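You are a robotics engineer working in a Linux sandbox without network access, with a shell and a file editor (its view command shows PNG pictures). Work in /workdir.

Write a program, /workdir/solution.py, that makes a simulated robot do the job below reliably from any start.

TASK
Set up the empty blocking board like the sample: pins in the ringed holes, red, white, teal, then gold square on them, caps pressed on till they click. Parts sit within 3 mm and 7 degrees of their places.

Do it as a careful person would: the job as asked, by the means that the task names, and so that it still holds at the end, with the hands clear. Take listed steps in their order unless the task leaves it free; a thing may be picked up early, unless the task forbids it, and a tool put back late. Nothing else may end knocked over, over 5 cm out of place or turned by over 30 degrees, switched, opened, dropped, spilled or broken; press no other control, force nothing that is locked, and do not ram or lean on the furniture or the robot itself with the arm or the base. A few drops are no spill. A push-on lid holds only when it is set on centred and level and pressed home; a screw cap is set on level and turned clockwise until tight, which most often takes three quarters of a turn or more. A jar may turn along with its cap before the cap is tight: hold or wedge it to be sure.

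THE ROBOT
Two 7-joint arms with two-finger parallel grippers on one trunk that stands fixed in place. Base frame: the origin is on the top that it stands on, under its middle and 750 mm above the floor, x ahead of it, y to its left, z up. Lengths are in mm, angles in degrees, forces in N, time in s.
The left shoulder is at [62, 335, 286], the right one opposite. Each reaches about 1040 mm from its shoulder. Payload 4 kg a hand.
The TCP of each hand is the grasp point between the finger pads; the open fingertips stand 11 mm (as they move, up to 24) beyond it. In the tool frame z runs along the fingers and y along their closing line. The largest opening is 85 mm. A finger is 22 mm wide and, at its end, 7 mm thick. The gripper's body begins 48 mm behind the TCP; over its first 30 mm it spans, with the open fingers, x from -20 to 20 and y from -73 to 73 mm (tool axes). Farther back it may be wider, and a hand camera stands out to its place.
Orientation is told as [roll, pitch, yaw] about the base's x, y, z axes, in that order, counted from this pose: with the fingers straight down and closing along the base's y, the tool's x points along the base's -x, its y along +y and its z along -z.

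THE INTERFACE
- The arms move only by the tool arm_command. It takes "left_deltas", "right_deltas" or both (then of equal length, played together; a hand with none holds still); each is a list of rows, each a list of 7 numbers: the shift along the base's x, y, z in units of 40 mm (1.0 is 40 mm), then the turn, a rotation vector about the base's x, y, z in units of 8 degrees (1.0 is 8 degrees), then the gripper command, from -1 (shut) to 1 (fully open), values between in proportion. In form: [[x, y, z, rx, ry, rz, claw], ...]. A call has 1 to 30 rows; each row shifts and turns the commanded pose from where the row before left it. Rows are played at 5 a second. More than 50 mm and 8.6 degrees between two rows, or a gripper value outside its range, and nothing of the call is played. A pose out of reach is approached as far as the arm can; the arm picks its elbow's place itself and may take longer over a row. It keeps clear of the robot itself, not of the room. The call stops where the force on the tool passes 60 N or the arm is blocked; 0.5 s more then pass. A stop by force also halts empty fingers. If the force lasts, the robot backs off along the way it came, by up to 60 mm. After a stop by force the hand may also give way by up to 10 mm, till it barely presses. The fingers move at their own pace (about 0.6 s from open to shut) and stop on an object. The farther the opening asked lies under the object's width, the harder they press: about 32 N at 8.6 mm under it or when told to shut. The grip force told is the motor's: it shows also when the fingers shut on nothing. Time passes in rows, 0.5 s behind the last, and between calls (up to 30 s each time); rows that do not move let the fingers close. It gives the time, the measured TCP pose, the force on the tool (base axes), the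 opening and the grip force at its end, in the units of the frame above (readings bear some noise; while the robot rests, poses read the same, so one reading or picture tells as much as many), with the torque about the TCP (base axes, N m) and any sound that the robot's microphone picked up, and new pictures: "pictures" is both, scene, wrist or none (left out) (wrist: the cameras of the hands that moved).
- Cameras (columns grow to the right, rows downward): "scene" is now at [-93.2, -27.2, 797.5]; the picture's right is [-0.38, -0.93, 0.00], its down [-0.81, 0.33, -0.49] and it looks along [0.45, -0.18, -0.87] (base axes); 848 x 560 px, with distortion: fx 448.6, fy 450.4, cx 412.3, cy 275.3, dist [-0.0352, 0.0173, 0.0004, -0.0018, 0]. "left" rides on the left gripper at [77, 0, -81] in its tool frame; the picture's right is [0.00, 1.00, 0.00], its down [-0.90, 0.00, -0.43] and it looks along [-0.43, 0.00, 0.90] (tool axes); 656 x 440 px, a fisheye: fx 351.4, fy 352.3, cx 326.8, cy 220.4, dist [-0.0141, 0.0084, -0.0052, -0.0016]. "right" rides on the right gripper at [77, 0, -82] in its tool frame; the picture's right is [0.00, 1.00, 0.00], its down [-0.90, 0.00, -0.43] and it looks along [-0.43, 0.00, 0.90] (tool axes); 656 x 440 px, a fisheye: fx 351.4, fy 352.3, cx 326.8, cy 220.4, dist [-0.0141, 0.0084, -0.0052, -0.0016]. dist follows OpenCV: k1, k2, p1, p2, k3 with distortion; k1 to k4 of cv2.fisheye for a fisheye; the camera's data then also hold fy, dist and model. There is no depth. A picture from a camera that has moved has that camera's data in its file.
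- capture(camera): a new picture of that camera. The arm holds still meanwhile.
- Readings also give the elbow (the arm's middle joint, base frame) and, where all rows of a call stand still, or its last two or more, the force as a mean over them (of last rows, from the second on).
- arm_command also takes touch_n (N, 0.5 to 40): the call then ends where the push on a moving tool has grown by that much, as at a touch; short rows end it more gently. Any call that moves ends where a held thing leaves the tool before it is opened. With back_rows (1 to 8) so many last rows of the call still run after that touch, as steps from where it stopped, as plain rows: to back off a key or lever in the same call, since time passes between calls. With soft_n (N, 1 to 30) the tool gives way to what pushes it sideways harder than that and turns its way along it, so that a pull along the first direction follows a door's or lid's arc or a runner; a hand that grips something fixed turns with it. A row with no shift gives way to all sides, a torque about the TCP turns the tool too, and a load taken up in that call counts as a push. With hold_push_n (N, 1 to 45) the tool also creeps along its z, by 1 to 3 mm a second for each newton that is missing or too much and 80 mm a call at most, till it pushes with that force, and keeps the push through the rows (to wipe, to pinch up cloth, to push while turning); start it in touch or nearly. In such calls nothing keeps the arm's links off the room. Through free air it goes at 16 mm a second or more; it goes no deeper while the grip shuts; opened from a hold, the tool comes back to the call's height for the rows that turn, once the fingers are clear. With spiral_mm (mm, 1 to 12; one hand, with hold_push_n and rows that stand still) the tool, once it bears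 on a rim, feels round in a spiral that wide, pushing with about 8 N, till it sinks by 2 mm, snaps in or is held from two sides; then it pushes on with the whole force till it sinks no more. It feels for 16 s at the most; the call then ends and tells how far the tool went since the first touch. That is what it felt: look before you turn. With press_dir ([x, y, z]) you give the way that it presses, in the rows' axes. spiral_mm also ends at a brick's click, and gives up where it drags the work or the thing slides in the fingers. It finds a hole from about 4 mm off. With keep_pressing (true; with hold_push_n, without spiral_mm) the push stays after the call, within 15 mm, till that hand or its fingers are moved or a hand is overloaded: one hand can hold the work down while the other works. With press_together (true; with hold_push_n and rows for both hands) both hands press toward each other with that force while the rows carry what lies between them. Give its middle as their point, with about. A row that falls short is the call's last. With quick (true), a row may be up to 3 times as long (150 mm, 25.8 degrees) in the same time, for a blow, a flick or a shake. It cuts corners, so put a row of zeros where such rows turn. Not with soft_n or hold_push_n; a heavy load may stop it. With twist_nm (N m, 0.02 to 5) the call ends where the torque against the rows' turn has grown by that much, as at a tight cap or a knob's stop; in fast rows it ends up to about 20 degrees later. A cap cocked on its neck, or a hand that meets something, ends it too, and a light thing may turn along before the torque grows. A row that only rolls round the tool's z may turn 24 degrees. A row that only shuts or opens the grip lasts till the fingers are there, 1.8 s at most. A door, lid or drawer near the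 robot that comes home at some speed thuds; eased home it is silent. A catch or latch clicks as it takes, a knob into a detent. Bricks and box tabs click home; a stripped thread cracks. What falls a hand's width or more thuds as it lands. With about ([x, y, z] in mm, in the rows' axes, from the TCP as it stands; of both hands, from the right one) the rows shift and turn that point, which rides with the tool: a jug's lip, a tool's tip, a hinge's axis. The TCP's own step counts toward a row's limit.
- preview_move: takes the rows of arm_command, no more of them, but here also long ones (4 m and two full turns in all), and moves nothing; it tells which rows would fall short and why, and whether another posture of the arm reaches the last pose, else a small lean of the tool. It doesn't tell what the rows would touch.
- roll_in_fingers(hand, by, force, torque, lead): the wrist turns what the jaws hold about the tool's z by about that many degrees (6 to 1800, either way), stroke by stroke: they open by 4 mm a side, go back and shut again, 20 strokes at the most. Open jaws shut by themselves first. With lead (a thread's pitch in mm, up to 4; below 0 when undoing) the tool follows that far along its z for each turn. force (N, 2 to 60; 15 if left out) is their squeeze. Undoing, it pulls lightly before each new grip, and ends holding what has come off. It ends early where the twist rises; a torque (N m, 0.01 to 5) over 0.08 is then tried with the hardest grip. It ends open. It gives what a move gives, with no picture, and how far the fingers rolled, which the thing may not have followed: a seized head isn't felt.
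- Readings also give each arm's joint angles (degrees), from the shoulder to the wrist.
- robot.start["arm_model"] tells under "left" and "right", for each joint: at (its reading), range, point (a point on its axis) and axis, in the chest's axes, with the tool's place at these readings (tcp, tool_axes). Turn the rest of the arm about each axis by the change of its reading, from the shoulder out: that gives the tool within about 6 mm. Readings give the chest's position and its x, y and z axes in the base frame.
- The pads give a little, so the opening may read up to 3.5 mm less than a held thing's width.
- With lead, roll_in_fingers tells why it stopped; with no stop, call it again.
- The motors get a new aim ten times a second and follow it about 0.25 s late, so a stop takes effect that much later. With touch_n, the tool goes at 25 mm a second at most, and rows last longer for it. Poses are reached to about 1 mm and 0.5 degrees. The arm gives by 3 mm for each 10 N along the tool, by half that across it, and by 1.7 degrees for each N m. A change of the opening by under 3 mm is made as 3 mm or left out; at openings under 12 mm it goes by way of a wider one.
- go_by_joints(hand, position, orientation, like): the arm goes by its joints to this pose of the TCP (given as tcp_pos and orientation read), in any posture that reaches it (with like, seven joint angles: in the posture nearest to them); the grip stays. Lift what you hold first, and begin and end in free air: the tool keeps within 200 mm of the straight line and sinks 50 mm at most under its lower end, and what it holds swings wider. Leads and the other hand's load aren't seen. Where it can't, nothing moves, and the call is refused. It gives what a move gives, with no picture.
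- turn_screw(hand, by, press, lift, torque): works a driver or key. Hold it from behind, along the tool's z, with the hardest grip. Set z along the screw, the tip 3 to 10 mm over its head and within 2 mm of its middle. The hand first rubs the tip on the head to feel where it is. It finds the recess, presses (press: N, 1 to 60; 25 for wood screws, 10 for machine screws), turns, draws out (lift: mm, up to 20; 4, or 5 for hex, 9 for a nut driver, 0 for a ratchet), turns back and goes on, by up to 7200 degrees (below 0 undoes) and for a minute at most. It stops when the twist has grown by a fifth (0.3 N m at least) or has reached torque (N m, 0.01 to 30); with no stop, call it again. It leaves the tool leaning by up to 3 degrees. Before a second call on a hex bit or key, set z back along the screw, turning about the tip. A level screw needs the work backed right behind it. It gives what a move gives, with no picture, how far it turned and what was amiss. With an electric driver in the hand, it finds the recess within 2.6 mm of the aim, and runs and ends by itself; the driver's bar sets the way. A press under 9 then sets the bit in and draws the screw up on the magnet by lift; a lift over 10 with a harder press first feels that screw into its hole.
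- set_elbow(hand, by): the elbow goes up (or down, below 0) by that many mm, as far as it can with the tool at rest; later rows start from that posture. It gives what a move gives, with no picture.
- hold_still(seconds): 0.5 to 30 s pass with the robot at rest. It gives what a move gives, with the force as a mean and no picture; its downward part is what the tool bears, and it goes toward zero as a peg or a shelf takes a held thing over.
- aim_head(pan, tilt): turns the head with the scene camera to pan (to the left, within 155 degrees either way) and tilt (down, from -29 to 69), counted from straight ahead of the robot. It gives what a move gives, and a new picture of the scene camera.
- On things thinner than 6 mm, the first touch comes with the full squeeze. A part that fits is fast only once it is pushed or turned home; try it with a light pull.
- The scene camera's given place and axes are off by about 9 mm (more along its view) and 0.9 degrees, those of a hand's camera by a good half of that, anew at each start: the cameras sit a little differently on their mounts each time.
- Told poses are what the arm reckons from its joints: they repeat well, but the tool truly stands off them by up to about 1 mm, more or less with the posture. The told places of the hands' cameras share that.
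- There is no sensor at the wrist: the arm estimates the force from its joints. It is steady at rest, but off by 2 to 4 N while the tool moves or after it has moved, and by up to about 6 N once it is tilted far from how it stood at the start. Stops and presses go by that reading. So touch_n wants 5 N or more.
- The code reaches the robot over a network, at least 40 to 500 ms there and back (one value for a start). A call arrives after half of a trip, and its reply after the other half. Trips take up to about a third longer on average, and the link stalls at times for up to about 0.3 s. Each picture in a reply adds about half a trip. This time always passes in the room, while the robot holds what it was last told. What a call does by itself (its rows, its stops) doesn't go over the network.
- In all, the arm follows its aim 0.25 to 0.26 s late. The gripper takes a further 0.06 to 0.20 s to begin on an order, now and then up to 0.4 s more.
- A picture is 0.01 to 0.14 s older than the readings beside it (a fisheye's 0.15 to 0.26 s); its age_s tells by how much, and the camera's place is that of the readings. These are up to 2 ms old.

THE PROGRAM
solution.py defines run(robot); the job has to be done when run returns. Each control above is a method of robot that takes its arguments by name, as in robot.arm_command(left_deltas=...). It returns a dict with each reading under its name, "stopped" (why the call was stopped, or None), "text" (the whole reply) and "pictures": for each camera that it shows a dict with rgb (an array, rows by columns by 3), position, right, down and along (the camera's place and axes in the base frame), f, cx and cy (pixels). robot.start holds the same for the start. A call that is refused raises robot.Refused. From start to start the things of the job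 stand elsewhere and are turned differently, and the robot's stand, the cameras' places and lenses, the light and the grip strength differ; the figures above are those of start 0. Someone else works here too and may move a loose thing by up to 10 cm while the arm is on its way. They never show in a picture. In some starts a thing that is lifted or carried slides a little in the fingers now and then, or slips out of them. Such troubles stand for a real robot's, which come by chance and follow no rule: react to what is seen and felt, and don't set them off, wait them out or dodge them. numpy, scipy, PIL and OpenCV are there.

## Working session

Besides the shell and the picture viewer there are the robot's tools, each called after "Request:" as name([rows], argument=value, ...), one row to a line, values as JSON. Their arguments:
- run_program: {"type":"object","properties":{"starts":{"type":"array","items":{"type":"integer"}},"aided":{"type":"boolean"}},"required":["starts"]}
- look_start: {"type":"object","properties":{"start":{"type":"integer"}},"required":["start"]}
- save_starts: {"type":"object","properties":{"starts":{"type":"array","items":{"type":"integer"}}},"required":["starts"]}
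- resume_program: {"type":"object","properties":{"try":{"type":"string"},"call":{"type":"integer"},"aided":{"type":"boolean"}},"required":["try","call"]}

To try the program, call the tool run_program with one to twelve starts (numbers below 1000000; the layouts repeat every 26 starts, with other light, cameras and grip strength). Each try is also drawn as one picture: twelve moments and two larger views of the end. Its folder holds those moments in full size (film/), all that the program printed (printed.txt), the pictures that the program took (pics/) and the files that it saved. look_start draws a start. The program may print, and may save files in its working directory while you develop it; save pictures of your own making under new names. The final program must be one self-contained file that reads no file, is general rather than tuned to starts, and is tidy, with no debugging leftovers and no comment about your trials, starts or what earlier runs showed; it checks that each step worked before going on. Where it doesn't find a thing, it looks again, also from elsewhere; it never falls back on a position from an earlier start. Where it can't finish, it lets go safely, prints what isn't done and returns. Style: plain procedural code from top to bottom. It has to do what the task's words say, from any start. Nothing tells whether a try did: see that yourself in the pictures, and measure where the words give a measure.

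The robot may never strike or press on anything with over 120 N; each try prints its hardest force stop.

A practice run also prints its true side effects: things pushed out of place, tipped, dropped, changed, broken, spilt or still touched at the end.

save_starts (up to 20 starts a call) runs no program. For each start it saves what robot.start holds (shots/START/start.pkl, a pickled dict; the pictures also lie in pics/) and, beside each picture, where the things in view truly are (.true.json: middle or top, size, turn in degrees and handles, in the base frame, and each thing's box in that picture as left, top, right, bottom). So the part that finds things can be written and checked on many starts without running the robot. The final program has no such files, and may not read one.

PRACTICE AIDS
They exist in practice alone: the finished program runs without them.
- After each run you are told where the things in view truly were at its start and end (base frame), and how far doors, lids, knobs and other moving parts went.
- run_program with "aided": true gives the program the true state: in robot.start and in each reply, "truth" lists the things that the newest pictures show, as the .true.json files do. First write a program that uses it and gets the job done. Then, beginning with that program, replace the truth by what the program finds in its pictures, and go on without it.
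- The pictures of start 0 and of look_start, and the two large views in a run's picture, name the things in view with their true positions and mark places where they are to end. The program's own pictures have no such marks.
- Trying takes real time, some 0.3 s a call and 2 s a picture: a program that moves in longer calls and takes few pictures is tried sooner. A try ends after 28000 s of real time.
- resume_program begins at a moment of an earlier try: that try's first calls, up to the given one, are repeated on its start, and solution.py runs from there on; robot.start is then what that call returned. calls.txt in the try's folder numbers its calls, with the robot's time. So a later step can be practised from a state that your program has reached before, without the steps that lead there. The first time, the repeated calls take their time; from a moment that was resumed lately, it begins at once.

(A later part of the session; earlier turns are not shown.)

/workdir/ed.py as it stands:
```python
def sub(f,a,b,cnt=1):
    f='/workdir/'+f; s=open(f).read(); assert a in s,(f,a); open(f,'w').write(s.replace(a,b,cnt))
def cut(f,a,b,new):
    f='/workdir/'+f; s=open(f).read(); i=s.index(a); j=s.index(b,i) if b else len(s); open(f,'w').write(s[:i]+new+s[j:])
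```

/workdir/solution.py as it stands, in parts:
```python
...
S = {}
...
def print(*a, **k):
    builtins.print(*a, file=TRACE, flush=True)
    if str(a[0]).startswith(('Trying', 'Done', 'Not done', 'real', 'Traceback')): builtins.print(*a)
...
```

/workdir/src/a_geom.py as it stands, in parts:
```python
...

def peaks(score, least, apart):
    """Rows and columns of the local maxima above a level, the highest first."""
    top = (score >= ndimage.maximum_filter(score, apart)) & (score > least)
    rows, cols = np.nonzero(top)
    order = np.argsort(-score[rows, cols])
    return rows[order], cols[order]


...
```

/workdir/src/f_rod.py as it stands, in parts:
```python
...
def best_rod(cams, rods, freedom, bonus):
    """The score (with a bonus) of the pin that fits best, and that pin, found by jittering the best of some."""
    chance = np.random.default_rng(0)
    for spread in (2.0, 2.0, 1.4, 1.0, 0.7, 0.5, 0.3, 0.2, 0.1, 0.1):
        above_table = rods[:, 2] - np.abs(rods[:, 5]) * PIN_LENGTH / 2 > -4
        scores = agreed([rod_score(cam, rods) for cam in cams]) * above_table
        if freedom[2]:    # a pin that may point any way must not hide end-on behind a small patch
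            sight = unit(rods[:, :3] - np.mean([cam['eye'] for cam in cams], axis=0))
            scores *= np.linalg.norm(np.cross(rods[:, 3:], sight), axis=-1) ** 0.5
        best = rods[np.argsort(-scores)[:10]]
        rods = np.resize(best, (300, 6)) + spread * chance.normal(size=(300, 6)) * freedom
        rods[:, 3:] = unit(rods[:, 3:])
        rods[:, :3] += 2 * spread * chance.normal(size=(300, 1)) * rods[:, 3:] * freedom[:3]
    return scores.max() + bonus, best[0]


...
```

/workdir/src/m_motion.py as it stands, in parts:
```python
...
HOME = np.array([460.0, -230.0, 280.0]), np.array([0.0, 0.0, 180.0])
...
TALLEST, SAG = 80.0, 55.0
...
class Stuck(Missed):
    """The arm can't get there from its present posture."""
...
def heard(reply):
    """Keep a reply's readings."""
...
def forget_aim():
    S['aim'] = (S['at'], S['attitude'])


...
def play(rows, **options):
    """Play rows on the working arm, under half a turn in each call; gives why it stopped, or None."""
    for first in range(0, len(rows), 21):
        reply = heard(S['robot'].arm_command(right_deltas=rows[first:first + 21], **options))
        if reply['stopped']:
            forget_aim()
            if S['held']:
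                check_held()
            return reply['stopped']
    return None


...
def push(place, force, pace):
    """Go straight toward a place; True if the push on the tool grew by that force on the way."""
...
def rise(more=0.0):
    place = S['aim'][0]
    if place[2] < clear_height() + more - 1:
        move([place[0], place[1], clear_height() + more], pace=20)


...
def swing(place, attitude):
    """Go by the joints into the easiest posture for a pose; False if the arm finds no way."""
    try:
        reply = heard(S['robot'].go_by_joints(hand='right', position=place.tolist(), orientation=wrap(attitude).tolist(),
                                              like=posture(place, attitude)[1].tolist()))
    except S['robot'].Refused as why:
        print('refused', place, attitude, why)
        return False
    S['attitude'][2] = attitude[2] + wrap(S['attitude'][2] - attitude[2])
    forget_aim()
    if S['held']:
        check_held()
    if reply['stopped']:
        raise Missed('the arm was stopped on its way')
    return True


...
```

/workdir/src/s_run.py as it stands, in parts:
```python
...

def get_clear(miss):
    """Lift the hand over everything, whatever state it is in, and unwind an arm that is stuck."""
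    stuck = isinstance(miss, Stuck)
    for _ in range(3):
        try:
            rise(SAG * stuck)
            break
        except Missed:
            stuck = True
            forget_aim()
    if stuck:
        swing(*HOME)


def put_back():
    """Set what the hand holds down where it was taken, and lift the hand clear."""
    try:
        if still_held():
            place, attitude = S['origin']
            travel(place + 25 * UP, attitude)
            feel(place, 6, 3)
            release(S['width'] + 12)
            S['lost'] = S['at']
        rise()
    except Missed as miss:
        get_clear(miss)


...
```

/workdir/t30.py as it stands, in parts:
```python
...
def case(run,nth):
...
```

```bash
cd /workdir; sed -i 's/axis=-1) \*\* 0.5$/axis=-1) ** 0.2/' src/f_rod.py; grep -n "\*\* 0\.[25]" src/f_rod.py; python - <<'E'
from t30 import *
case('030_start526',4); case('030_start230',3); case('029_start523',0)
E
cat src/q_squares.py src/r_caps.py
```

```text
57:            scores *= np.linalg.norm(np.cross(rods[:, 3:], sight), axis=-1) ** 0.2
103:    outline = np.maximum(flanks - covered((6, 7.5, 9), 3.6), 0).prod(-1) ** 0.5
030_start526 4 [([577.0, 54.0, 23.0], 90)] rod 0.6355164247814424 [576.78  54.82  23.     0.5   -0.87   0.  ]
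030_start230 3 [([626.0, 46.0, 15.0], 115)] rod 0.4521880162765214 [628.3   49.19  14.95   0.6    0.67  -0.45]
029_start523 0 [([320.0, -153.0, 16.0], 65)] rod 0.5652838525337978 [ 322.05 -152.81   20.13    0.69   -0.6     0.4 ]


# ---------------------------------------------------------- laying squares

def stack_height(level):
    """The height of the underside of the square at this level of the stack."""
    return BOARD_TOP + level * SQUARE_THICK


def square_candidates(colour):
    if colour in S['squares']:
        yield S['squares'][colour]
    for cam, spot in lookouts(S['squares'].get(colour), colour not in S['squares']):
        found = []
        for guess in square_guesses(cam, spot, 300, STAND_TOP + STITCH):
            if min(seen_over(cam, guess, frame, stack_height(3)) for frame in (S['sample'], S['board'])) > 40:
                frame, quality, name = fit_square(cam, guess)
                if quality > 0.35:
                    S['squares'][name] = frame
                    found += [frame] * (name == colour)
        yield from found


def find_square(colour):
    """The middle of a loose square's underside, and its axes."""
    for guess in square_candidates(colour):
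        cam = look_at(guess, S['aim'][1][2], 20.0)
        frame, quality, name = fit_square(cam, guess, True)
        for floor in (0.0, STAND_TOP):
            if quality > 0.55 and name == colour and abs(frame[2] - STITCH - floor) < 4:
                frame = S['squares'][colour] = fit_square(cam, np.r_[frame[:2], floor + STITCH, frame[3]])[0]
                return np.r_[frame[:2], floor], turn(frame[3] * UP)
    raise Missed(f'the {colour} square was not found')


def leaning_square(cam, near, reach, colour):
    """The tipped frame of the square of a colour that shows near a place, at whatever height; None if none shows."""
    fits = [fit_square(cam, guess, True) for z in (-15, 5, 25, 45, 75)
            for guess in square_guesses(cam, in_line(cam, near, z), reach, z)
            if seen_over(cam, guess, S['sample'], stack_height(3)) > 40]
    fits = [fit for fit in fits if fit[2] == colour]
    if fits:
        frame, quality, name = fit_leaning(cam, max(fits, key=lambda fit: fit[1])[0])
        print('leaning', frame, quality, name)
        if quality > 0.55 and name == colour:
            return frame
    return None


def find_dropped_square(colour):
    """The middle of the underside, and the axes, of a square that may lie or lean anywhere."""
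    for cam, spot in lookouts(S['lost']):
        frame = leaning_square(cam, spot, 150, colour)
        for height in () if frame is None else (0.0, 150.0):
            close = leaning_square(look_at(frame, S['aim'][1][2], 22.0, height), frame, 20, colour)
            if close is not None:
                axes = square_axes(close)
                return close[:3] - STITCH * axes[:, 2], axes
    raise Missed(f'the {colour} square was not found')


def board_view(attitude, point):
    """The pose from which the camera sees the board past a held square."""
    place, _ = holding_at(np.r_[S['board'][:2], PIN_TOP + 16], attitude, point)
    return place + (45 + attitude[1]) * heading(attitude[2]), attitude


def take_square(colour, level):
    set_opening(68)
    dropped = colour in S['taken']
    middle, axes = find_dropped_square(colour) if dropped else find_square(colour)
    plans = []
    for pitch in (20, 10, 28, 36, 44, 0):
        point = hold_point(stance(0, pitch), 2 * SQUARE_HALF, 68, 3.0 if middle[2] == STAND_TOP else -1.0)
        for k in range(4):
            attitude = attitude_of(axes @ tool_axes(stance(90 * k, pitch)))
            for j in range(4):
                over = stance(S['board'][3] + 90 * j, pitch)
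                end = holding_at(np.r_[S['board'][:2], stack_height(level)], over, point)
                cost = abs(pitch - 20) / 10 + abs(over[2] - attitude[2]) / 120 + abs(attitude[0]) / 3
                plans.append((cost, [holding_at(middle, attitude, point), board_view(over, point), end]))
    pick, _, end = roomiest(plans) if dropped else best_plan(plans)
    travel(pick[0] + 22 * axes[:, 2], pick[1])
    if not dropped:
        frame, quality, name = fit_square(look(), S['squares'][colour])
        if quality < 0.35 or name != colour or apart(frame, middle) > 4:
            raise Missed(f'the {colour} square no longer lies there')
    close_in(pick, 'square')
    take('square', 0, middle, axes[:, 2], end[1])
    S['taken'].append(colour)
    move(pick[0] + 20 * UP, pace=10)


def square_with_board():
    """The attitude in which the held square lies square with the board."""
    return stance(S['over'][2] + wrap(S['board'][3] - S['over'][2], 90), S['over'][1])


def stacked(cam, level):
    """Whether a picture shows the right square on the pins, down at its level."""
    meant = np.r_[S['board'][:2], stack_height(level) + STITCH, S['board'][3]]
    frame, quality, name = fit_square(cam, meant, True)
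    print('stack', frame - meant, quality, name)
    return quality > 0.35 and name == COLOURS[level] and apart(frame, meant) < 3.5 and abs(frame[2] - meant[2]) < 6


def lay_square(level):
    colour = COLOURS[level]
    if not still_held():
        if colour in S['taken'] and stacked(overlook_board(), level):
            return
        take_square(colour, level)
    cam = view_board(lambda: board_view(square_with_board(), S['point']))
    attitude = square_with_board()
    meant = np.r_[S['at'] + S['axes'] @ S['point'] + STITCH * UP, S['attitude'][2]]
    seen, quality = fit_hanging(cam, meant)
    print('in hand', seen - meant, quality)
    if quality > 0.4:
        S['point'] = (seen[:3] - STITCH * UP - S['at']) @ S['axes']
        askew = seen[3] - meant[3]
        attitude = attitude - [0, 0, askew * np.clip(abs(askew) - 1.5, 0, 1)]
    tops = np.r_[S['board'][:2], PIN_TOP]
    move(*holding_at(tops + 18 * UP, attitude, S['point']))
    if not thread(tops, attitude, 12, 1.8):
        raise Missed(f'the {colour} square did not go over the pins')
    feel(holding_at(np.r_[tops[:2], stack_height(level) + 1], attitude, S['point'])[0], 6, 4)
    release(66)
    S['lost'] = S['at']
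    rise()
    play(still(2))
    if not stacked(look(), level):
        raise Missed(f'the {colour} square does not lie on the pins')


# ------------------------------------------------------------ fitting caps

CAP_GRIP, CAP_OPEN = 10.0, 23.0
END_COST = 5.0


def loose_caps(cam):
    """Where a picture shows caps that are not on a pin."""
    return [spot for spot in cap_spots(cam, CAP_R)
            if 150 < apart(spot, SHOULDER) < 830 and seen_over(cam, spot, S['sample'], CAP_SEATED) > 48
            and seen_over(cam, spot, pin_tops(), CAP_SEATED).min() > 10]


def cap_candidates():
    yield from list(S['caps'])
    for cam, _ in lookouts(S['lost']):
        S['caps'] = sorted(loose_caps(cam), key=lambda spot: apart(spot, S['rack'] if S['lost'] is None else S['lost']))
        yield from list(S['caps'])


def forget_cap(spot):
    S['caps'] = [other for other in S['caps'] if apart(other, spot) > 12]


def cap_views(guess):
    """Two close pictures of the cap near a guess, and where their lines of sight to it cross; None if none is there."""
    yaw = azimuth(guess) + 180 + np.clip(S['aim'][1][2] - azimuth(guess) - 180, -70, 70)
    cams, pixels = [], []
    for count, (swerve, pitch) in enumerate(((0, 28), (0, 0), (70, 0), (-140, 0))):
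        cam = look_at(guess, yaw + swerve, pitch)
        spots, yaw = [spot for spot in loose_caps(cam) if seen_over(cam, spot, guess, guess[2]) < 25], S['aim'][1][2]
        if spots:
            cams.append(cam)
            pixels.append(project(cam, min(spots, key=lambda spot: seen_over(cam, spot, guess, guess[2]))))
            guess = on_level(cam, pixels[-1], guess[2])
        if len(cams) == 2:
            return cams, crossing(cams, pixels)
        if count and not cams:
            break
    return None


def find_cap():
    """The middle of a loose cap and the way to its closed end."""
    for guess in cap_candidates():
        forget_cap(guess)
        seen = cap_views(guess)
        if seen is None:
            continue
        cams, near = seen
        S['views'] += cams
        for floor in (0.0, RACK_TOP + within(S['board'], near, BOARD_HALF) * (BOARD_TOP - RACK_TOP), stack_height(4)):
            if abs(near[2] - floor - CAP_R) < 9:
                near[2] = floor + CAP_R
        cap = measure_cap(cams, near, range(0, 360, 10), 8)
        if cap is not None:
            S['caps'].insert(0, cap[0])
            return cap
    raise Missed('a loose cap was not found')


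def pink_at(cam, middle):
    """Whether a picture shows a cap's colour round a point."""
    patch = sample(cam['rgb'], project(cam, middle) + mesh(7, 7, 1) * cam['f'] / np.linalg.norm(middle - cam['eye']))
    r, g, b = np.moveaxis(np.nan_to_num(patch), -1, 0)
    return ((r > 1.2 * g + 8) & (b > 0.85 * g) | (np.minimum(r, b) > g + 4) & (g > 140)).mean() > 0.15


def cap_pose(middle, attitude, depth):
    return holding_at(middle, attitude, hold_point(attitude, 2 * CAP_R, CAP_OPEN, depth))


def slant_pose(middle, yaw):
    """The pose that takes a lying cap slantwise from behind its closed end, so that a quarter turn stands it up."""
    return cap_pose(middle, stance(yaw + 180, -45), 6.0)


def way_on_rack():
    """The way that a cap on the rack should point, to leave room for the slanting hand."""
    rest = np.r_[S['rack'][:2], RACK_TOP + CAP_R]
    ways = azimuth(rest) + np.array([-110, -125, -95, -140, 110, 125, 95, 140])
    poses = [slant_pose(rest, way) for way in ways]
    return ways[np.argmin(crowding(poses) + 0.1 * np.arange(len(ways)) + [100 * (not within_reach(*p)) for p in poses])]


def grasp_cap(pose, middle, axis, laying):
    """Take a cap; laying is an attitude in which it can be laid down again."""
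    travel(*raised(pose, 20))
    if not pink_at(look(), middle):
        raise Missed('the cap no longer lies there')
    close_in(pose, 'cap')
    take('cap', CAP_GRIP, middle, axis, laying)
    S['upright'] = (tool_axes(slant_attitude()) @ S['axis'])[2] > 0.99
    forget_cap(middle)
    move(pose[0] + 16 * UP, pace=8)


def take_lying(middle, axis):
    """Take a lying cap from above, so that it can be laid on the rack the right way round.

    One that lies close along something is taken by its ends."""
    rest, way, plans = np.r_[S['rack'][:2], RACK_TOP + CAP_R], way_on_rack(), []
    for flip in (0, 180):
        for pitch in (0, 10, -10, 20, -20, 30, -30):
            for roll in (0, 5, -5, 10, -10):
                pick = cap_pose(middle - axis, stance(bearing(axis) + flip, pitch, roll), 5.7)
                end = cap_pose(rest - heading(way), stance(way + flip, pitch), 5.7)
                plans.append((abs(pitch) / 12 + abs(roll) / 4, [pick, raised(pick, 95), end]))
    failures = sum(apart(place, middle) < 25 for place, _ in S['failed'])
    for flip in (90, 270):
        for aside in (-7, 0, 7):
            pick = cap_pose(middle + aside * heading(bearing(axis) + 90), stance(bearing(axis) + flip), 5.7)
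            end = cap_pose(rest + aside * heading(way + 90), stance(way + flip), 5.7)
            plans.append((END_COST - 2.0 * failures, [pick, raised(pick, 95), end]))
    pick, _, end = roomiest(plans)
    grasp_cap(pick, middle, axis, end[1])


def take_standing(middle):
    pick, = roomiest([(0.0, [cap_pose(middle, stance(yaw, 45), 5.7)]) for yaw in range(0, 360, 20)])
    grasp_cap(pick, middle, UP, stance(way_on_rack() + 180, -45))


def bare_wood(cam, middle):
    """Whether a picture shows nothing but wood round the place of a cap."""
    wood = is_wood(colours_at(cam, placed([*middle, 0], mesh(13, 13, 2), -CAP_R)))
    return wood.mean() > 0.85 and not any(pink_at(cam, spot) for spot in placed([*middle, 0], 9 * circle(4)))


def put_on_rack():
    """Lay the held cap on a free part of the rack. Gives its middle and the way to its closed end."""
    for _ in range(3):
        rests = placed(S['rack'], [(0, 0), (-45, 0), (45, 0)], CAP_R)
        travel(*raised(holding_at(rests[0], S['over'], S['point']), 70))
        cam = look()
        check_held()
        for rest in rests:
            if bare_wood(cam, rest):
                end = holding_at(rest, S['over'], S['point'])
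                path([raised(end, 45), raised(end, 24)], pace=25)
                feel(end[0] - 2 * UP, 5, 3.5)
                if S['at'][2] < end[0][2] + 11:
                    release(CAP_OPEN)
                    S['caps'].insert(0, rest)
                    move(S['aim'][0] + 22 * UP, pace=11)
                    return rest, S['axes'] @ S['axis']
                move(*raised(end, 45))
        find_rack()
    raise Missed('there is no place on the rack for the cap')


def take_cap():
    """Get a cap into the hand so that it is upright in the attitude for mounting; a lying one goes by way of the rack."""
    if not still_held():
        set_opening(CAP_OPEN)
        middle, axis = find_cap()
        if axis[2]:
            take_standing(middle)
        else:
            take_lying(middle, axis)
    for _ in range(3):
        if S['upright']:
            return
        middle, axis = put_on_rack()
        travel(*viewpoint(middle, stance(azimuth(middle) + 70, 15), 62.0))
        cam = look()
        S['views'].append(cam)
        cap = measure_cap([cam], middle, bearing(axis) + np.arange(-40, 41, 10), 14)
        if cap is None or cap[1][2]:
            raise Missed('the cap does not lie on the rack as it was laid')
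        pose = slant_pose(cap[0], bearing(cap[1]))
        if strain(*pose) < 0.9 and crowding([pose])[0] < 2:
            grasp_cap(pose, *cap, pose[1])
        else:
            take_lying(*cap)
    if not S['upright']:
        raise Missed('the cap does not lie the right way')


def mount_cap():
    """Set a cap on the bare pin that is farthest ahead of the hand."""
    take_cap()
    attitude = slant_attitude()
    forward = -heading(attitude[2])
    cam = view_board(lambda: holding_at(np.r_[(S['board'][:3] - 74 * forward)[:2], TALLEST + 24], attitude, S['point']))
    meant = S['at'] + S['axes'] @ S['point']
    middle, _, share = match_cap([cam], meant, [UP], 9)
    print('in hand', (middle - meant) @ np.array([forward, np.cross(UP, forward)]).T, share)
    if share > 0.1:
        S['point'] = (middle - S['at']) @ S['axes']
    # If this attempt fails, the next one lays the cap down and takes it anew.
    S['upright'] = False
    if shows_hole(cam, middle):
        S['axis'] = -S['axis']
        raise Missed('the cap is upside down')
    corner = max(S['bare'], key=lambda k: pin_tops()[k] @ forward)
    mouth = pin_tops()[corner] + CAP_HALF * UP
    move(*holding_at(mouth + 22 * UP, attitude, S['point']))
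    if not thread(mouth, attitude, 5, 1.3):
        raise Missed('the cap did not go onto its pin')
    feel(S['aim'][0] - 7 * UP, 5, 1.5)
    print('left', (S['at'] + S['axes'] @ S['point'])[2] - CAP_SEATED, S['sounds'])
    release(CAP_OPEN)
    S['bare'].remove(corner)
    if 'snap' not in S['sounds']:
        S['to press'].append(corner)
    rise()


def press_cap(corner):
    """Press a cap with the shut fingertips until it clicks."""
    set_opening(0)
    top = np.r_[pin_tops()[corner][:2], CAP_SEATED + CAP_HALF + tip_reach(0)]
    travel(top + 10 * UP, stance(slant_attitude()[2]), rest=1)
    S['sounds'] = ''
    for force in (10, 20, 32):
        touched = push(top - (4 + 0.4 * force) * UP, force, 1.2)
        print('press', force, touched, S['at'][2] - top[2], S['sounds'])
        if 'snap' in S['sounds']:
            S['to press'].remove(corner)
            rise()
            return
        if S['at'][2] < top[2] - 6:
            S['to press'].remove(corner)
            S['bare'].append(corner)
            raise Missed('the cap is no longer on its pin')
    raise Missed('the cap did not click')


def cap_pin():
    if not S['to press']:
        mount_cap()
    for corner in list(S['to press']):
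        press_cap(corner)
```

```bash
cd /workdir; cat > p1.py <<'E'
from ed import *
sub('src/r_caps.py','END_COST = 5.0\n','')
sub('src/r_caps.py','END_COST - 2.0 * failures','5.0 - 2.0 * failures')
sub('src/r_caps.py','''        touched = push(top''','''        push(top''')
sub('src/r_caps.py',"print('press', force, touched,","print('press', force,")
sub('src/m_motion.py',"""    except S['robot'].Refused as why:
        print('refused', place, attitude, why)
""","""    except S['robot'].Refused:
        print('refused', place, attitude)
""")
sub('src/m_motion.py',"""        reply = heard(S['robot'].arm_command(right_deltas=rows[first:first + 21], **options))
""","""        try:
            reply = heard(S['robot'].arm_command(right_deltas=rows[first:first + 21], **options))
        except S['robot'].Refused:
            forget_aim()
            raise Stuck('a move was refused')
""")
cut('src/s_run.py','def get_clear','def put_back','''def get_clear(miss):
    """Lift the hand over everything, whatever state it is in, and unwind an arm that is stuck."""
    stuck = isinstance(miss, Stuck)
    for attempt in range(4):
        try:
            if attempt < 3:
                rise(SAG * stuck)
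            if stuck:
                swing(*HOME)
            return
        except Missed:
            stuck = True
            forget_aim()


''')
E
python p1.py
cat > final.py <<'E'
import glob, re, ast
text = ''.join(open(f).read() for f in sorted(glob.glob('/workdir/src/[a-y]_*.py')))
tags = 'calibration|rack|in hand|depth|top|cap|left|press|thread|stack|refused|rod|leaning|end'
text = ''.join(l for l in text.splitlines(True) if not re.match(r"\s*print\('(%s)'," % tags, l))
tree = ast.parse(text)
open('/workdir/solution.py', 'w').write(text)
print(len(text.splitlines()), 'lines; longest', max(map(len, text.splitlines())))
print([l.strip() for l in text.splitlines() if 'print(' in l])
names = [n.id for n in ast.walk(tree) if isinstance(n, ast.Name) and isinstance(n.ctx, ast.Load)]
import builtins
top = {n.name for n in tree.body if isinstance(n, (ast.FunctionDef, ast.ClassDef))}
top |= {t.id for n in tree.body if isinstance(n, ast.Assign) for x in n.targets for t in ast.walk(x) if isinstance(t, ast.Name)}
top |= {(a.asname or a.name) for n in tree.body if isinstance(n, (ast.Import, ast.ImportFrom)) for a in n.names}
print('unused', top - set(names) - {'run'})
for f in [n for n in tree.body if isinstance(n, ast.FunctionDef)]:
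    stored = {n.id for n in ast.walk(f) if isinstance(n, ast.Name) and isinstance(n.ctx, ast.Store)} | {n.arg for n in ast.walk(f) if isinstance(n, ast.arg)}
    stored |= {n.name for n in ast.walk(f) if isinstance(n, (ast.FunctionDef, ast.ExceptHandler)) and n is not f and n.name}
    loaded = {n.id for n in ast.walk(f) if isinstance(n, ast.Name) and isinstance(n.ctx, ast.Load)}
    if stored - loaded - {'_'}: print(f.name, 'unused', stored - loaded - {'_'})
    if loaded - stored - top - set(dir(builtins)): print(f.name, 'UNDEFINED', loaded - stored - top - set(dir(builtins)))
    if stored & top: print(f.name, 'shadows', stored & top)
E
python final.py; cat src/b_board.py src/d_square.py src/e_cap.py
```

```text
1934 lines; longest 131
["print(f'Trying again: {miss}.')", "print('Done: the board is set up like the sample.')", 'print(f"Not done: {\', \'.join(step[0] for step in steps)} ({miss}).")']
unused set()
peaks shadows {'apart'}


# --------------------------------------------------------------- the board

def is_wood(rgb):
    r, g, b = np.moveaxis(np.nan_to_num(rgb), -1, 0)
    return (r > 100) & (g > 0.55 * r) & (g < 1.03 * r) & ((b < 0.92 * g) | (g > 225)) & (b > 0.2 * r)


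def grid_guesses(cam, near, reach):
    """Frames of the hole grids seen within reach of a place, with their counts of holes."""
    step = 0.8
    spots = placed([near[0], near[1], BOARD_TOP, 0], mesh(reach + 50, reach + 50, step))
    red = np.nan_to_num(colours_at(cam, spots)[..., 0])
    around = cv2.GaussianBlur(red, (0, 0), 1.0)
    ring = np.full_like(red, 255)
    for du, dv in circle(8) * 7.6 / step:
        ring = np.minimum(ring, ndimage.shift(around, (round(dv), round(du)), order=0))
    score = (ring - disc_mean(red, 2.4 / step)) / (ring + 25)
    rows, cols = peaks(score, 0.14, 11)
    holes = spots[rows, cols, :2][:120] @ [1, 1j]
    lattice = GRID @ [1, 1j] / PITCH
    found = []
    gaps = holes[None] - holes[:, None]
    for i, j in zip(*np.nonzero((np.abs(np.abs(gaps) - PITCH) < 2.6) & (gaps.real > 0))):
        origin, pace = holes[i], gaps[i, j]
        for span in (2.6, 6.0):
            index = (holes - origin) / pace
            cell = np.round(index)
            good = (np.abs(index - cell) < 0.16) & (np.abs(cell) < span)
            origin, pace = np.linalg.lstsq(np.c_[np.ones(good.sum()), cell[good]], holes[good], rcond=None)[0]
            if abs(abs(pace) - PITCH) > 2.6:
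                break
        else:
            offset = cell[good][None] - lattice[:, None]
            counts = (np.maximum(abs(offset.real), abs(offset.imag)) < 2.5).sum(1)
            for k in np.nonzero(counts >= max(counts.max(), 5))[0]:
                centre = origin + pace * lattice[k]
                frame = np.array([centre.real, centre.imag, BOARD_TOP, np.degrees(np.angle(pace))])
                frame[:3] = cam['eye'] + (frame[:3] - cam['eye']) * PITCH / abs(pace)
                wood = is_wood(colours_at(cam, placed(frame, mesh(48, 48, 12)))).mean()
                found.append((counts[k] + 4 * wood, frame))
    found.sort(key=lambda item: -item[0])
    kept = []
    for count, frame in found:
        if all(np.linalg.norm(frame[:2] - other[:2]) > 90 for _, other in kept):
            kept.append((count, frame))
    return kept


def hole_centres(cam, frame, which):
    """Pixels of those holes of the grid whose round edge shows, and their indices."""
    spokes, radii = circle(24), np.arange(1.4, 5.2, 0.15)
    local = GRID[which, None, None] + spokes[:, None] * radii[:, None]
    profiles = sample(cam['rgb'][..., 0], project(cam, placed(frame, local)))
    radius, strength = steepest(profiles, radii)
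    kept, centres = [], []
    for k, r, s, profile in zip(which, radius, strength, np.nan_to_num(profiles)):
        use = (s > 0.12 * profile[:, -1].max() + 3) & (profile[:, -1] > 0.55 * profile[:, -1].max())
        design = np.c_[spokes, np.ones(len(spokes))]
        for slack in (0.8, 0.45, 0.3):
            if use.sum() < 18:
                break
            fit = np.linalg.lstsq(design[use], r[use], rcond=None)[0]
            use &= np.abs(design @ fit - r) < slack
        else:
            if use.sum() >= 18 and -1.1 < fit[2] - HOLE_R < 0.7:
                kept.append(k)
                centres.append(GRID[k] + fit[:2])
    return np.array(kept, int), project(cam, placed(frame, np.reshape(centres, (-1, 2))))


def fit_board(cam, frame, which=np.arange(25)):
    """The board's frame refined on its holes, with the holes used; None if too few agree."""
    for _ in range(3):
        kept, pixels = hole_centres(cam, frame, which)
        if len(kept) < 4:
            return None
        level = frame[2]
        fit = least_squares(lambda f: np.r_[(project(cam, placed(f, GRID[kept])) - pixels).ravel(),
                                            0.03 * (f[2] - level)], frame, loss='soft_l1', f_scale=0.5)
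        frame = fit.x
    good = np.linalg.norm(fit.fun[:-1].reshape(-1, 2), axis=1) < 1.8
    if good.sum() < 4 or np.ptp(GRID[kept[good]], axis=0).min() == 0:
        return None
    return frame, kept[good], pixels[good]


def solve_mount(views):
    """The error of the hand camera's mount, from views (picture, frame, holes, pixels) of the board.

    Each view may be off a little by itself, as the arm is. Also gives the board's frame and the worst view's offset."""
    def misfit(x):
        own = x[10:].reshape(-1, 6)
        out = [x[:3] / 8, x[3:6] / 0.6, [(x[8] - BOARD_TOP) / 0.5], (own / np.repeat([0.5, 0.1], 3)).ravel()]
        for (picture, frame, kept, pixels), extra in zip(views, own):
            board = np.r_[x[6:9], frame[3] + wrap(x[9] - frame[3], 90)]
            out.append((project(mounted(picture, x[:6] + extra), placed(board, GRID[kept])) - pixels).ravel() / 0.25)
        return np.concatenate(out)
    x = least_squares(misfit, np.r_[np.zeros(6), views[0][1], np.zeros(6 * len(views))]).x
    return x[:6], x[6:10], np.linalg.norm(x[10:].reshape(-1, 6)[:, :3], axis=1).max()


# ------------------------------------------------------------- the squares

COLOURS = ('red', 'white', 'teal', 'gold')
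SQUARE_HALF, SQUARE_THICK, STAND_TOP = 28.0, 6.0, 16.0
STITCH = 5.3    # height of the stitches' pattern over a square's underside
POSE_STEPS = np.array([0.3, 0.3, 0.6, 0.8, 2.0, 2.0])    # for fitting x, y, z, yaw and the two tips


def square_pattern(local):
    """How much of the second yarn (ring and flower) lies at these points, and where the pattern counts."""
    a = np.abs(local)
    ring = np.linalg.norm(np.maximum(a - 10.5, 0), axis=-1) + np.minimum(a.max(-1) - 10.5, 0) - 3.3
    inside = np.minimum(np.abs(ring) - 2.4, np.linalg.norm(local, axis=-1) - 5.6)
    counts = (a.max(-1) < 25.5) & (np.linalg.norm(a - PITCH, axis=-1) > 5.5)
    return np.clip(0.5 - inside / 2.4, 0, 1), counts


def yarn_name(rgb):
    r, g, b = rgb + 1
    if r > 1.55 * g:
        return 'red'
    if min(g, b) > 1.2 * r:
        return 'teal'
    return 'gold' if b < 0.66 * g else 'white'


def square_guesses(cam, near, reach, z):
    """Frames of the squares' patterns at height z within reach of a place."""
    step = 1.4
    spots = placed([near[0], near[1], z, 0], mesh(reach + 30, reach + 30, step))
    rgb = cv2.GaussianBlur(np.nan_to_num(colours_at(cam, spots)), (0, 0), 0.8)
    power = (rgb ** 2).sum(-1)
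    plane = mesh(25 * step, 25 * step, step)
    yaws, scores = np.arange(0, 90, 6.0), []
    for yaw in yaws:
        pattern, counts = square_pattern(plane @ np.array([heading(yaw)[:2], heading(yaw + 90)[:2]]).T)
        mean = (counts / counts.sum()).astype(np.float32)
        wave = (pattern - pattern[counts].mean()) / pattern[counts].std() * mean
        spread = cv2.filter2D(power, -1, mean) - (cv2.filter2D(rgb, -1, mean) ** 2).sum(-1)
        scores.append((cv2.filter2D(rgb, -1, wave.astype(np.float32)) ** 2).sum(-1) / (spread + 300))
    scores = np.array(scores)
    rows, cols = peaks(scores.max(0), 0.25, 35)
    return [np.r_[spots[r, c], yaws[scores[:, r, c].argmax()]] for r, c in zip(rows[:8], cols[:8])]


def pattern_misfit(image, cam, points, cells, pattern):
    """What is left of the picture's colours at the points once yarns and shade are fitted, and the main yarn."""
    seen = sample(image, project(cam, points))
    known = np.isfinite(seen).all(-1)
    if known.mean() < 0.6:
        return np.full(seen.size, seen.size ** -0.5), np.zeros(3)
    yarns = np.c_[np.ones(len(pattern)), pattern]
    tones = np.linalg.lstsq(yarns[known], seen[known], rcond=None)[0]
    model = yarns @ tones
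    near = np.exp(-0.5 * (np.arange(-25, 26)[:, None] - np.arange(-25, 26)) ** 2 / 6.0 ** 2)
    sums = np.zeros((2, 51, 51))
    sums[:, cells[:, 0], cells[:, 1]] = np.nan_to_num([(seen * model).sum(-1), (model * model).sum(-1) * known])
    lit, plain = (near @ sums @ near)[:, cells[:, 0], cells[:, 1]]
    evened = seen * (plain / (lit + 1e-6))[:, None]
    tones = np.linalg.lstsq(yarns[known], evened[known], rcond=None)[0]
    rest = np.nan_to_num(evened - yarns @ tones)
    return rest.ravel() / np.sqrt((evened[known].var(0).sum() + 30) * known.sum()), tones[0]


def fit_pattern(cam, points_of, start, steps):
    """Fit a square's pose; points_of(x, local) places its pattern. Gives x, the fit's quality and the colour."""
    local = mesh(25, 25, 1.0).reshape(-1, 2)
    pattern, counts = square_pattern(local)
    local, pattern = local[counts], pattern[counts]
    cells = np.round(local + 25).astype(int)
    x = np.array(start, float)
    scale = cam['f'] / np.linalg.norm(points_of(x, local).mean(0) - cam['eye'])
    for blur in (1.8, 0.9):
        image = cv2.GaussianBlur(cam['rgb'].astype(np.float32), (0, 0), blur * scale)
        for _ in range(12):
            def misfit(y):
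                return pattern_misfit(image, cam, points_of(y, local), cells, pattern)[0]
            slopes = np.array([misfit(x + d) - misfit(x - d) for d in np.diag(steps)]).T / 2
            change = np.clip(np.linalg.lstsq(slopes, -misfit(x), rcond=1e-4)[0], -5, 5)
            x += change * steps
            if np.abs(change).max() < 0.05:
                break
    rest, yarn = pattern_misfit(image, cam, points_of(x, local), cells, pattern)
    return x, 1 - rest @ rest, yarn_name(yarn)


def fit_square(cam, frame, free_height=False):
    """A level square's frame (z at its pattern), the fit's quality and its colour."""
    if free_height:
        return fit_pattern(cam, placed, frame, POSE_STEPS[:4])
    x, quality, name = fit_pattern(cam, lambda y, local: placed(np.insert(y, 2, frame[2]), local),
                                   np.delete(frame, 2), POSE_STEPS[[0, 1, 3]])
    return np.insert(x, 2, frame[2]), quality, name


def square_axes(x):
    """The axes of a frame (x, y, z, yaw) that is tipped about its own y by x[4] and about its own x by x[5]."""
    return Rotation.from_euler('xyz', x[:2:-1], degrees=True).as_matrix()


def tipped(x, local):
    return x[:3] + local @ square_axes(x)[:, :2].T


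def fit_hanging(cam, frame):
    """The frame of a square that may tip forward in the fingers, and the fit's quality."""
    x, quality, _ = fit_pattern(cam, lambda y, local: tipped(np.r_[y, 0], local), np.r_[frame, 0], POSE_STEPS[:5])
    return x[:4], quality


def fit_leaning(cam, frame):
    """The tipped frame of a square that may lean any way, the fit's quality and its colour."""
    fits = [fit_pattern(cam, tipped, np.r_[frame, tip], POSE_STEPS) for tip in [(0, 0), *(20 * circle(4))]]
    return max(fits, key=lambda fit: fit[1])


# ---------------------------------------------------------------- the caps

CAP_R, CAP_HALF, CAP_SEATED = 7.0, 8.5, 69.5
CAP_RIMS = ((-8.5, 7.0), (5.0, 7.0), (8.5, 4.5))    # (place along the axis, radius), open end first
CAP_STEP, CAP_PATCH = 0.25, 60    # mm a point, and points from the middle to the edge, of a patch round a cap


def pinkness(rgb):
    """Above zero where the colour is that of a cap."""
    r, g, b = np.moveaxis(np.asarray(rgb, np.float32), -1, 0)
    return np.minimum.reduce([(r - g) - 0.12 * r - 10, 1.5 * (b - g) - 0.06 * r - 6, 2 * (b - 0.47 * r)])


def cap_blobs(cam):
    """Middle pixel and area of each pink patch."""
    mask = (pinkness(cv2.GaussianBlur(cam['rgb'], (0, 0), 0.7)) > 0).astype(np.uint8)
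    mask = cv2.morphologyEx(mask, cv2.MORPH_CLOSE, np.ones((3, 3), np.uint8))
    blobs = []
    for contour in cv2.findContours(mask, cv2.RETR_EXTERNAL, cv2.CHAIN_APPROX_NONE)[0]:
        m = cv2.moments(cv2.convexHull(contour))
        if m['m00'] >= 6:
            blobs.append((np.array([m['m10'], m['m01']]) / m['m00'], m['m00']))
    return blobs


def cap_evidence(rgb):
    """From 1 where a patch shows a cap's pink, over about 0 where it is burnt out, to -1 where it shows anything else."""
    r, g, b = np.moveaxis(cv2.GaussianBlur(np.nan_to_num(rgb), (0, 0), 0.8), -1, 0) + 1
    no_glow = np.maximum(r + 38 - 0.75 * ndimage.maximum_filter(r * (b > 0.96 * g), 13), r - 1.9 * g - 10)
    pink = np.minimum.reduce([(r - 1.12 * g - 14) / 8, (b - 0.96 * g) / 4, (b - 0.3 * r) / 4, no_glow / 10])
    gloss = np.minimum((g - 150) / 20, (b / g - 0.96) / 0.1)
    return np.clip(np.maximum(pink, gloss), -1, 1).astype(np.float32)


def cap_silhouette(cam, middle, axis):
    """What a cap hides of a patch of the level plane through its middle."""
    side = unit(np.cross(axis, [0.6, 0.0, 0.8]))
    ring = circle(40) @ np.array([side, np.cross(axis, side)])
    lines = np.vstack([middle + along * axis + radius * ring for along, radius in CAP_RIMS]) - cam['eye']
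    flat = (cam['eye'] + lines * (middle[2] - cam['eye'][2]) / lines[:, 2:] - middle)[:, :2] / CAP_STEP + CAP_PATCH
    patch = np.zeros((2 * CAP_PATCH + 1,) * 2, np.uint8)
    hull = cv2.convexHull(np.round(16 * flat).astype(np.int32))
    return cv2.fillConvexPoly(patch, hull, 255, cv2.LINE_AA, 4).astype(np.float32) / 255


def match_cap(cams, near, axes, reach):
    """The middle, within reach on its level, and the axis with which a cap fits the pictures best; and how well, up to 1."""
    half = reach + CAP_PATCH * CAP_STEP
    spots = placed([*near, 0], mesh(half, half, CAP_STEP))
    evidence = [cap_evidence(colours_at(cam, spots)) for cam in cams]
    spots = spots[CAP_PATCH:-CAP_PATCH, CAP_PATCH:-CAP_PATCH]
    fits = []
    for axis in axes:
        shapes = [cap_silhouette(cam, near, axis) for cam in cams]
        area = CAP_STEP ** 2 * sum(cv2.matchTemplate(seen, shape, cv2.TM_CCORR) for seen, shape in zip(evidence, shapes))
        score = area - 0.03 * apart(spots, near) ** 2
        at = np.unravel_index(score.argmax(), score.shape)
        fits.append((score[at], spots[at], axis, area[at] / CAP_STEP ** 2 / np.sum(shapes)))
    return max(fits, key=lambda fit: fit[0])[1:]


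def measure_cap(cams, near, yaws, reach):
    """The middle of a cap that lies in one of some ways or stands, and the way to its closed end; None if none shows."""
    middle, axis, share = match_cap(cams, near, [heading(yaw) for yaw in yaws] + [UP], reach)
    if not axis[2]:
        middle, axis, share = match_cap(cams, middle, [heading(bearing(axis) + k) for k in range(-6, 7, 2)], 2)
    print('cap', near, middle, bearing(axis), axis[2], share)
    return (middle, axis) if share > 0.3 else None


def shows_hole(cam, middle):
    """Whether a picture shows a hole in the upper end of an upright cap."""
    face = np.r_[middle + CAP_HALF * UP, 0]
    inner, outer = [np.median(colours_at(cam, placed(face, radius * circle(16)))[:, 0]) for radius in (1.5, 5.0)]
    return inner < 0.7 * outer


def crossing(cams, pixels):
    """The point nearest to the lines of sight through these pixels."""
    across = [np.eye(3) - np.outer(*[rays(cam, pixel)] * 2) for cam, pixel in zip(cams, pixels)]
    return np.linalg.solve(sum(across), sum(a @ cam['eye'] for a, cam in zip(across, cams)))
```

```bash
cd /workdir; cat > p1.py <<'E'
from ed import *
sub('src/a_geom.py','def peaks(score, least, apart):','def peaks(score, least, spacing):')
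sub('src/a_geom.py','ndimage.maximum_filter(score, apart))','ndimage.maximum_filter(score, spacing))')
E
python p1.py; python final.py; cp -r src old/src_v8; cp solution.py old/final_v8.py
```

```text
1934 lines; longest 131
["print(f'Trying again: {miss}.')", "print('Done: the board is set up like the sample.')", 'print(f"Not done: {\', \'.join(step[0] for step in steps)} ({miss}).")']
unused set()
```

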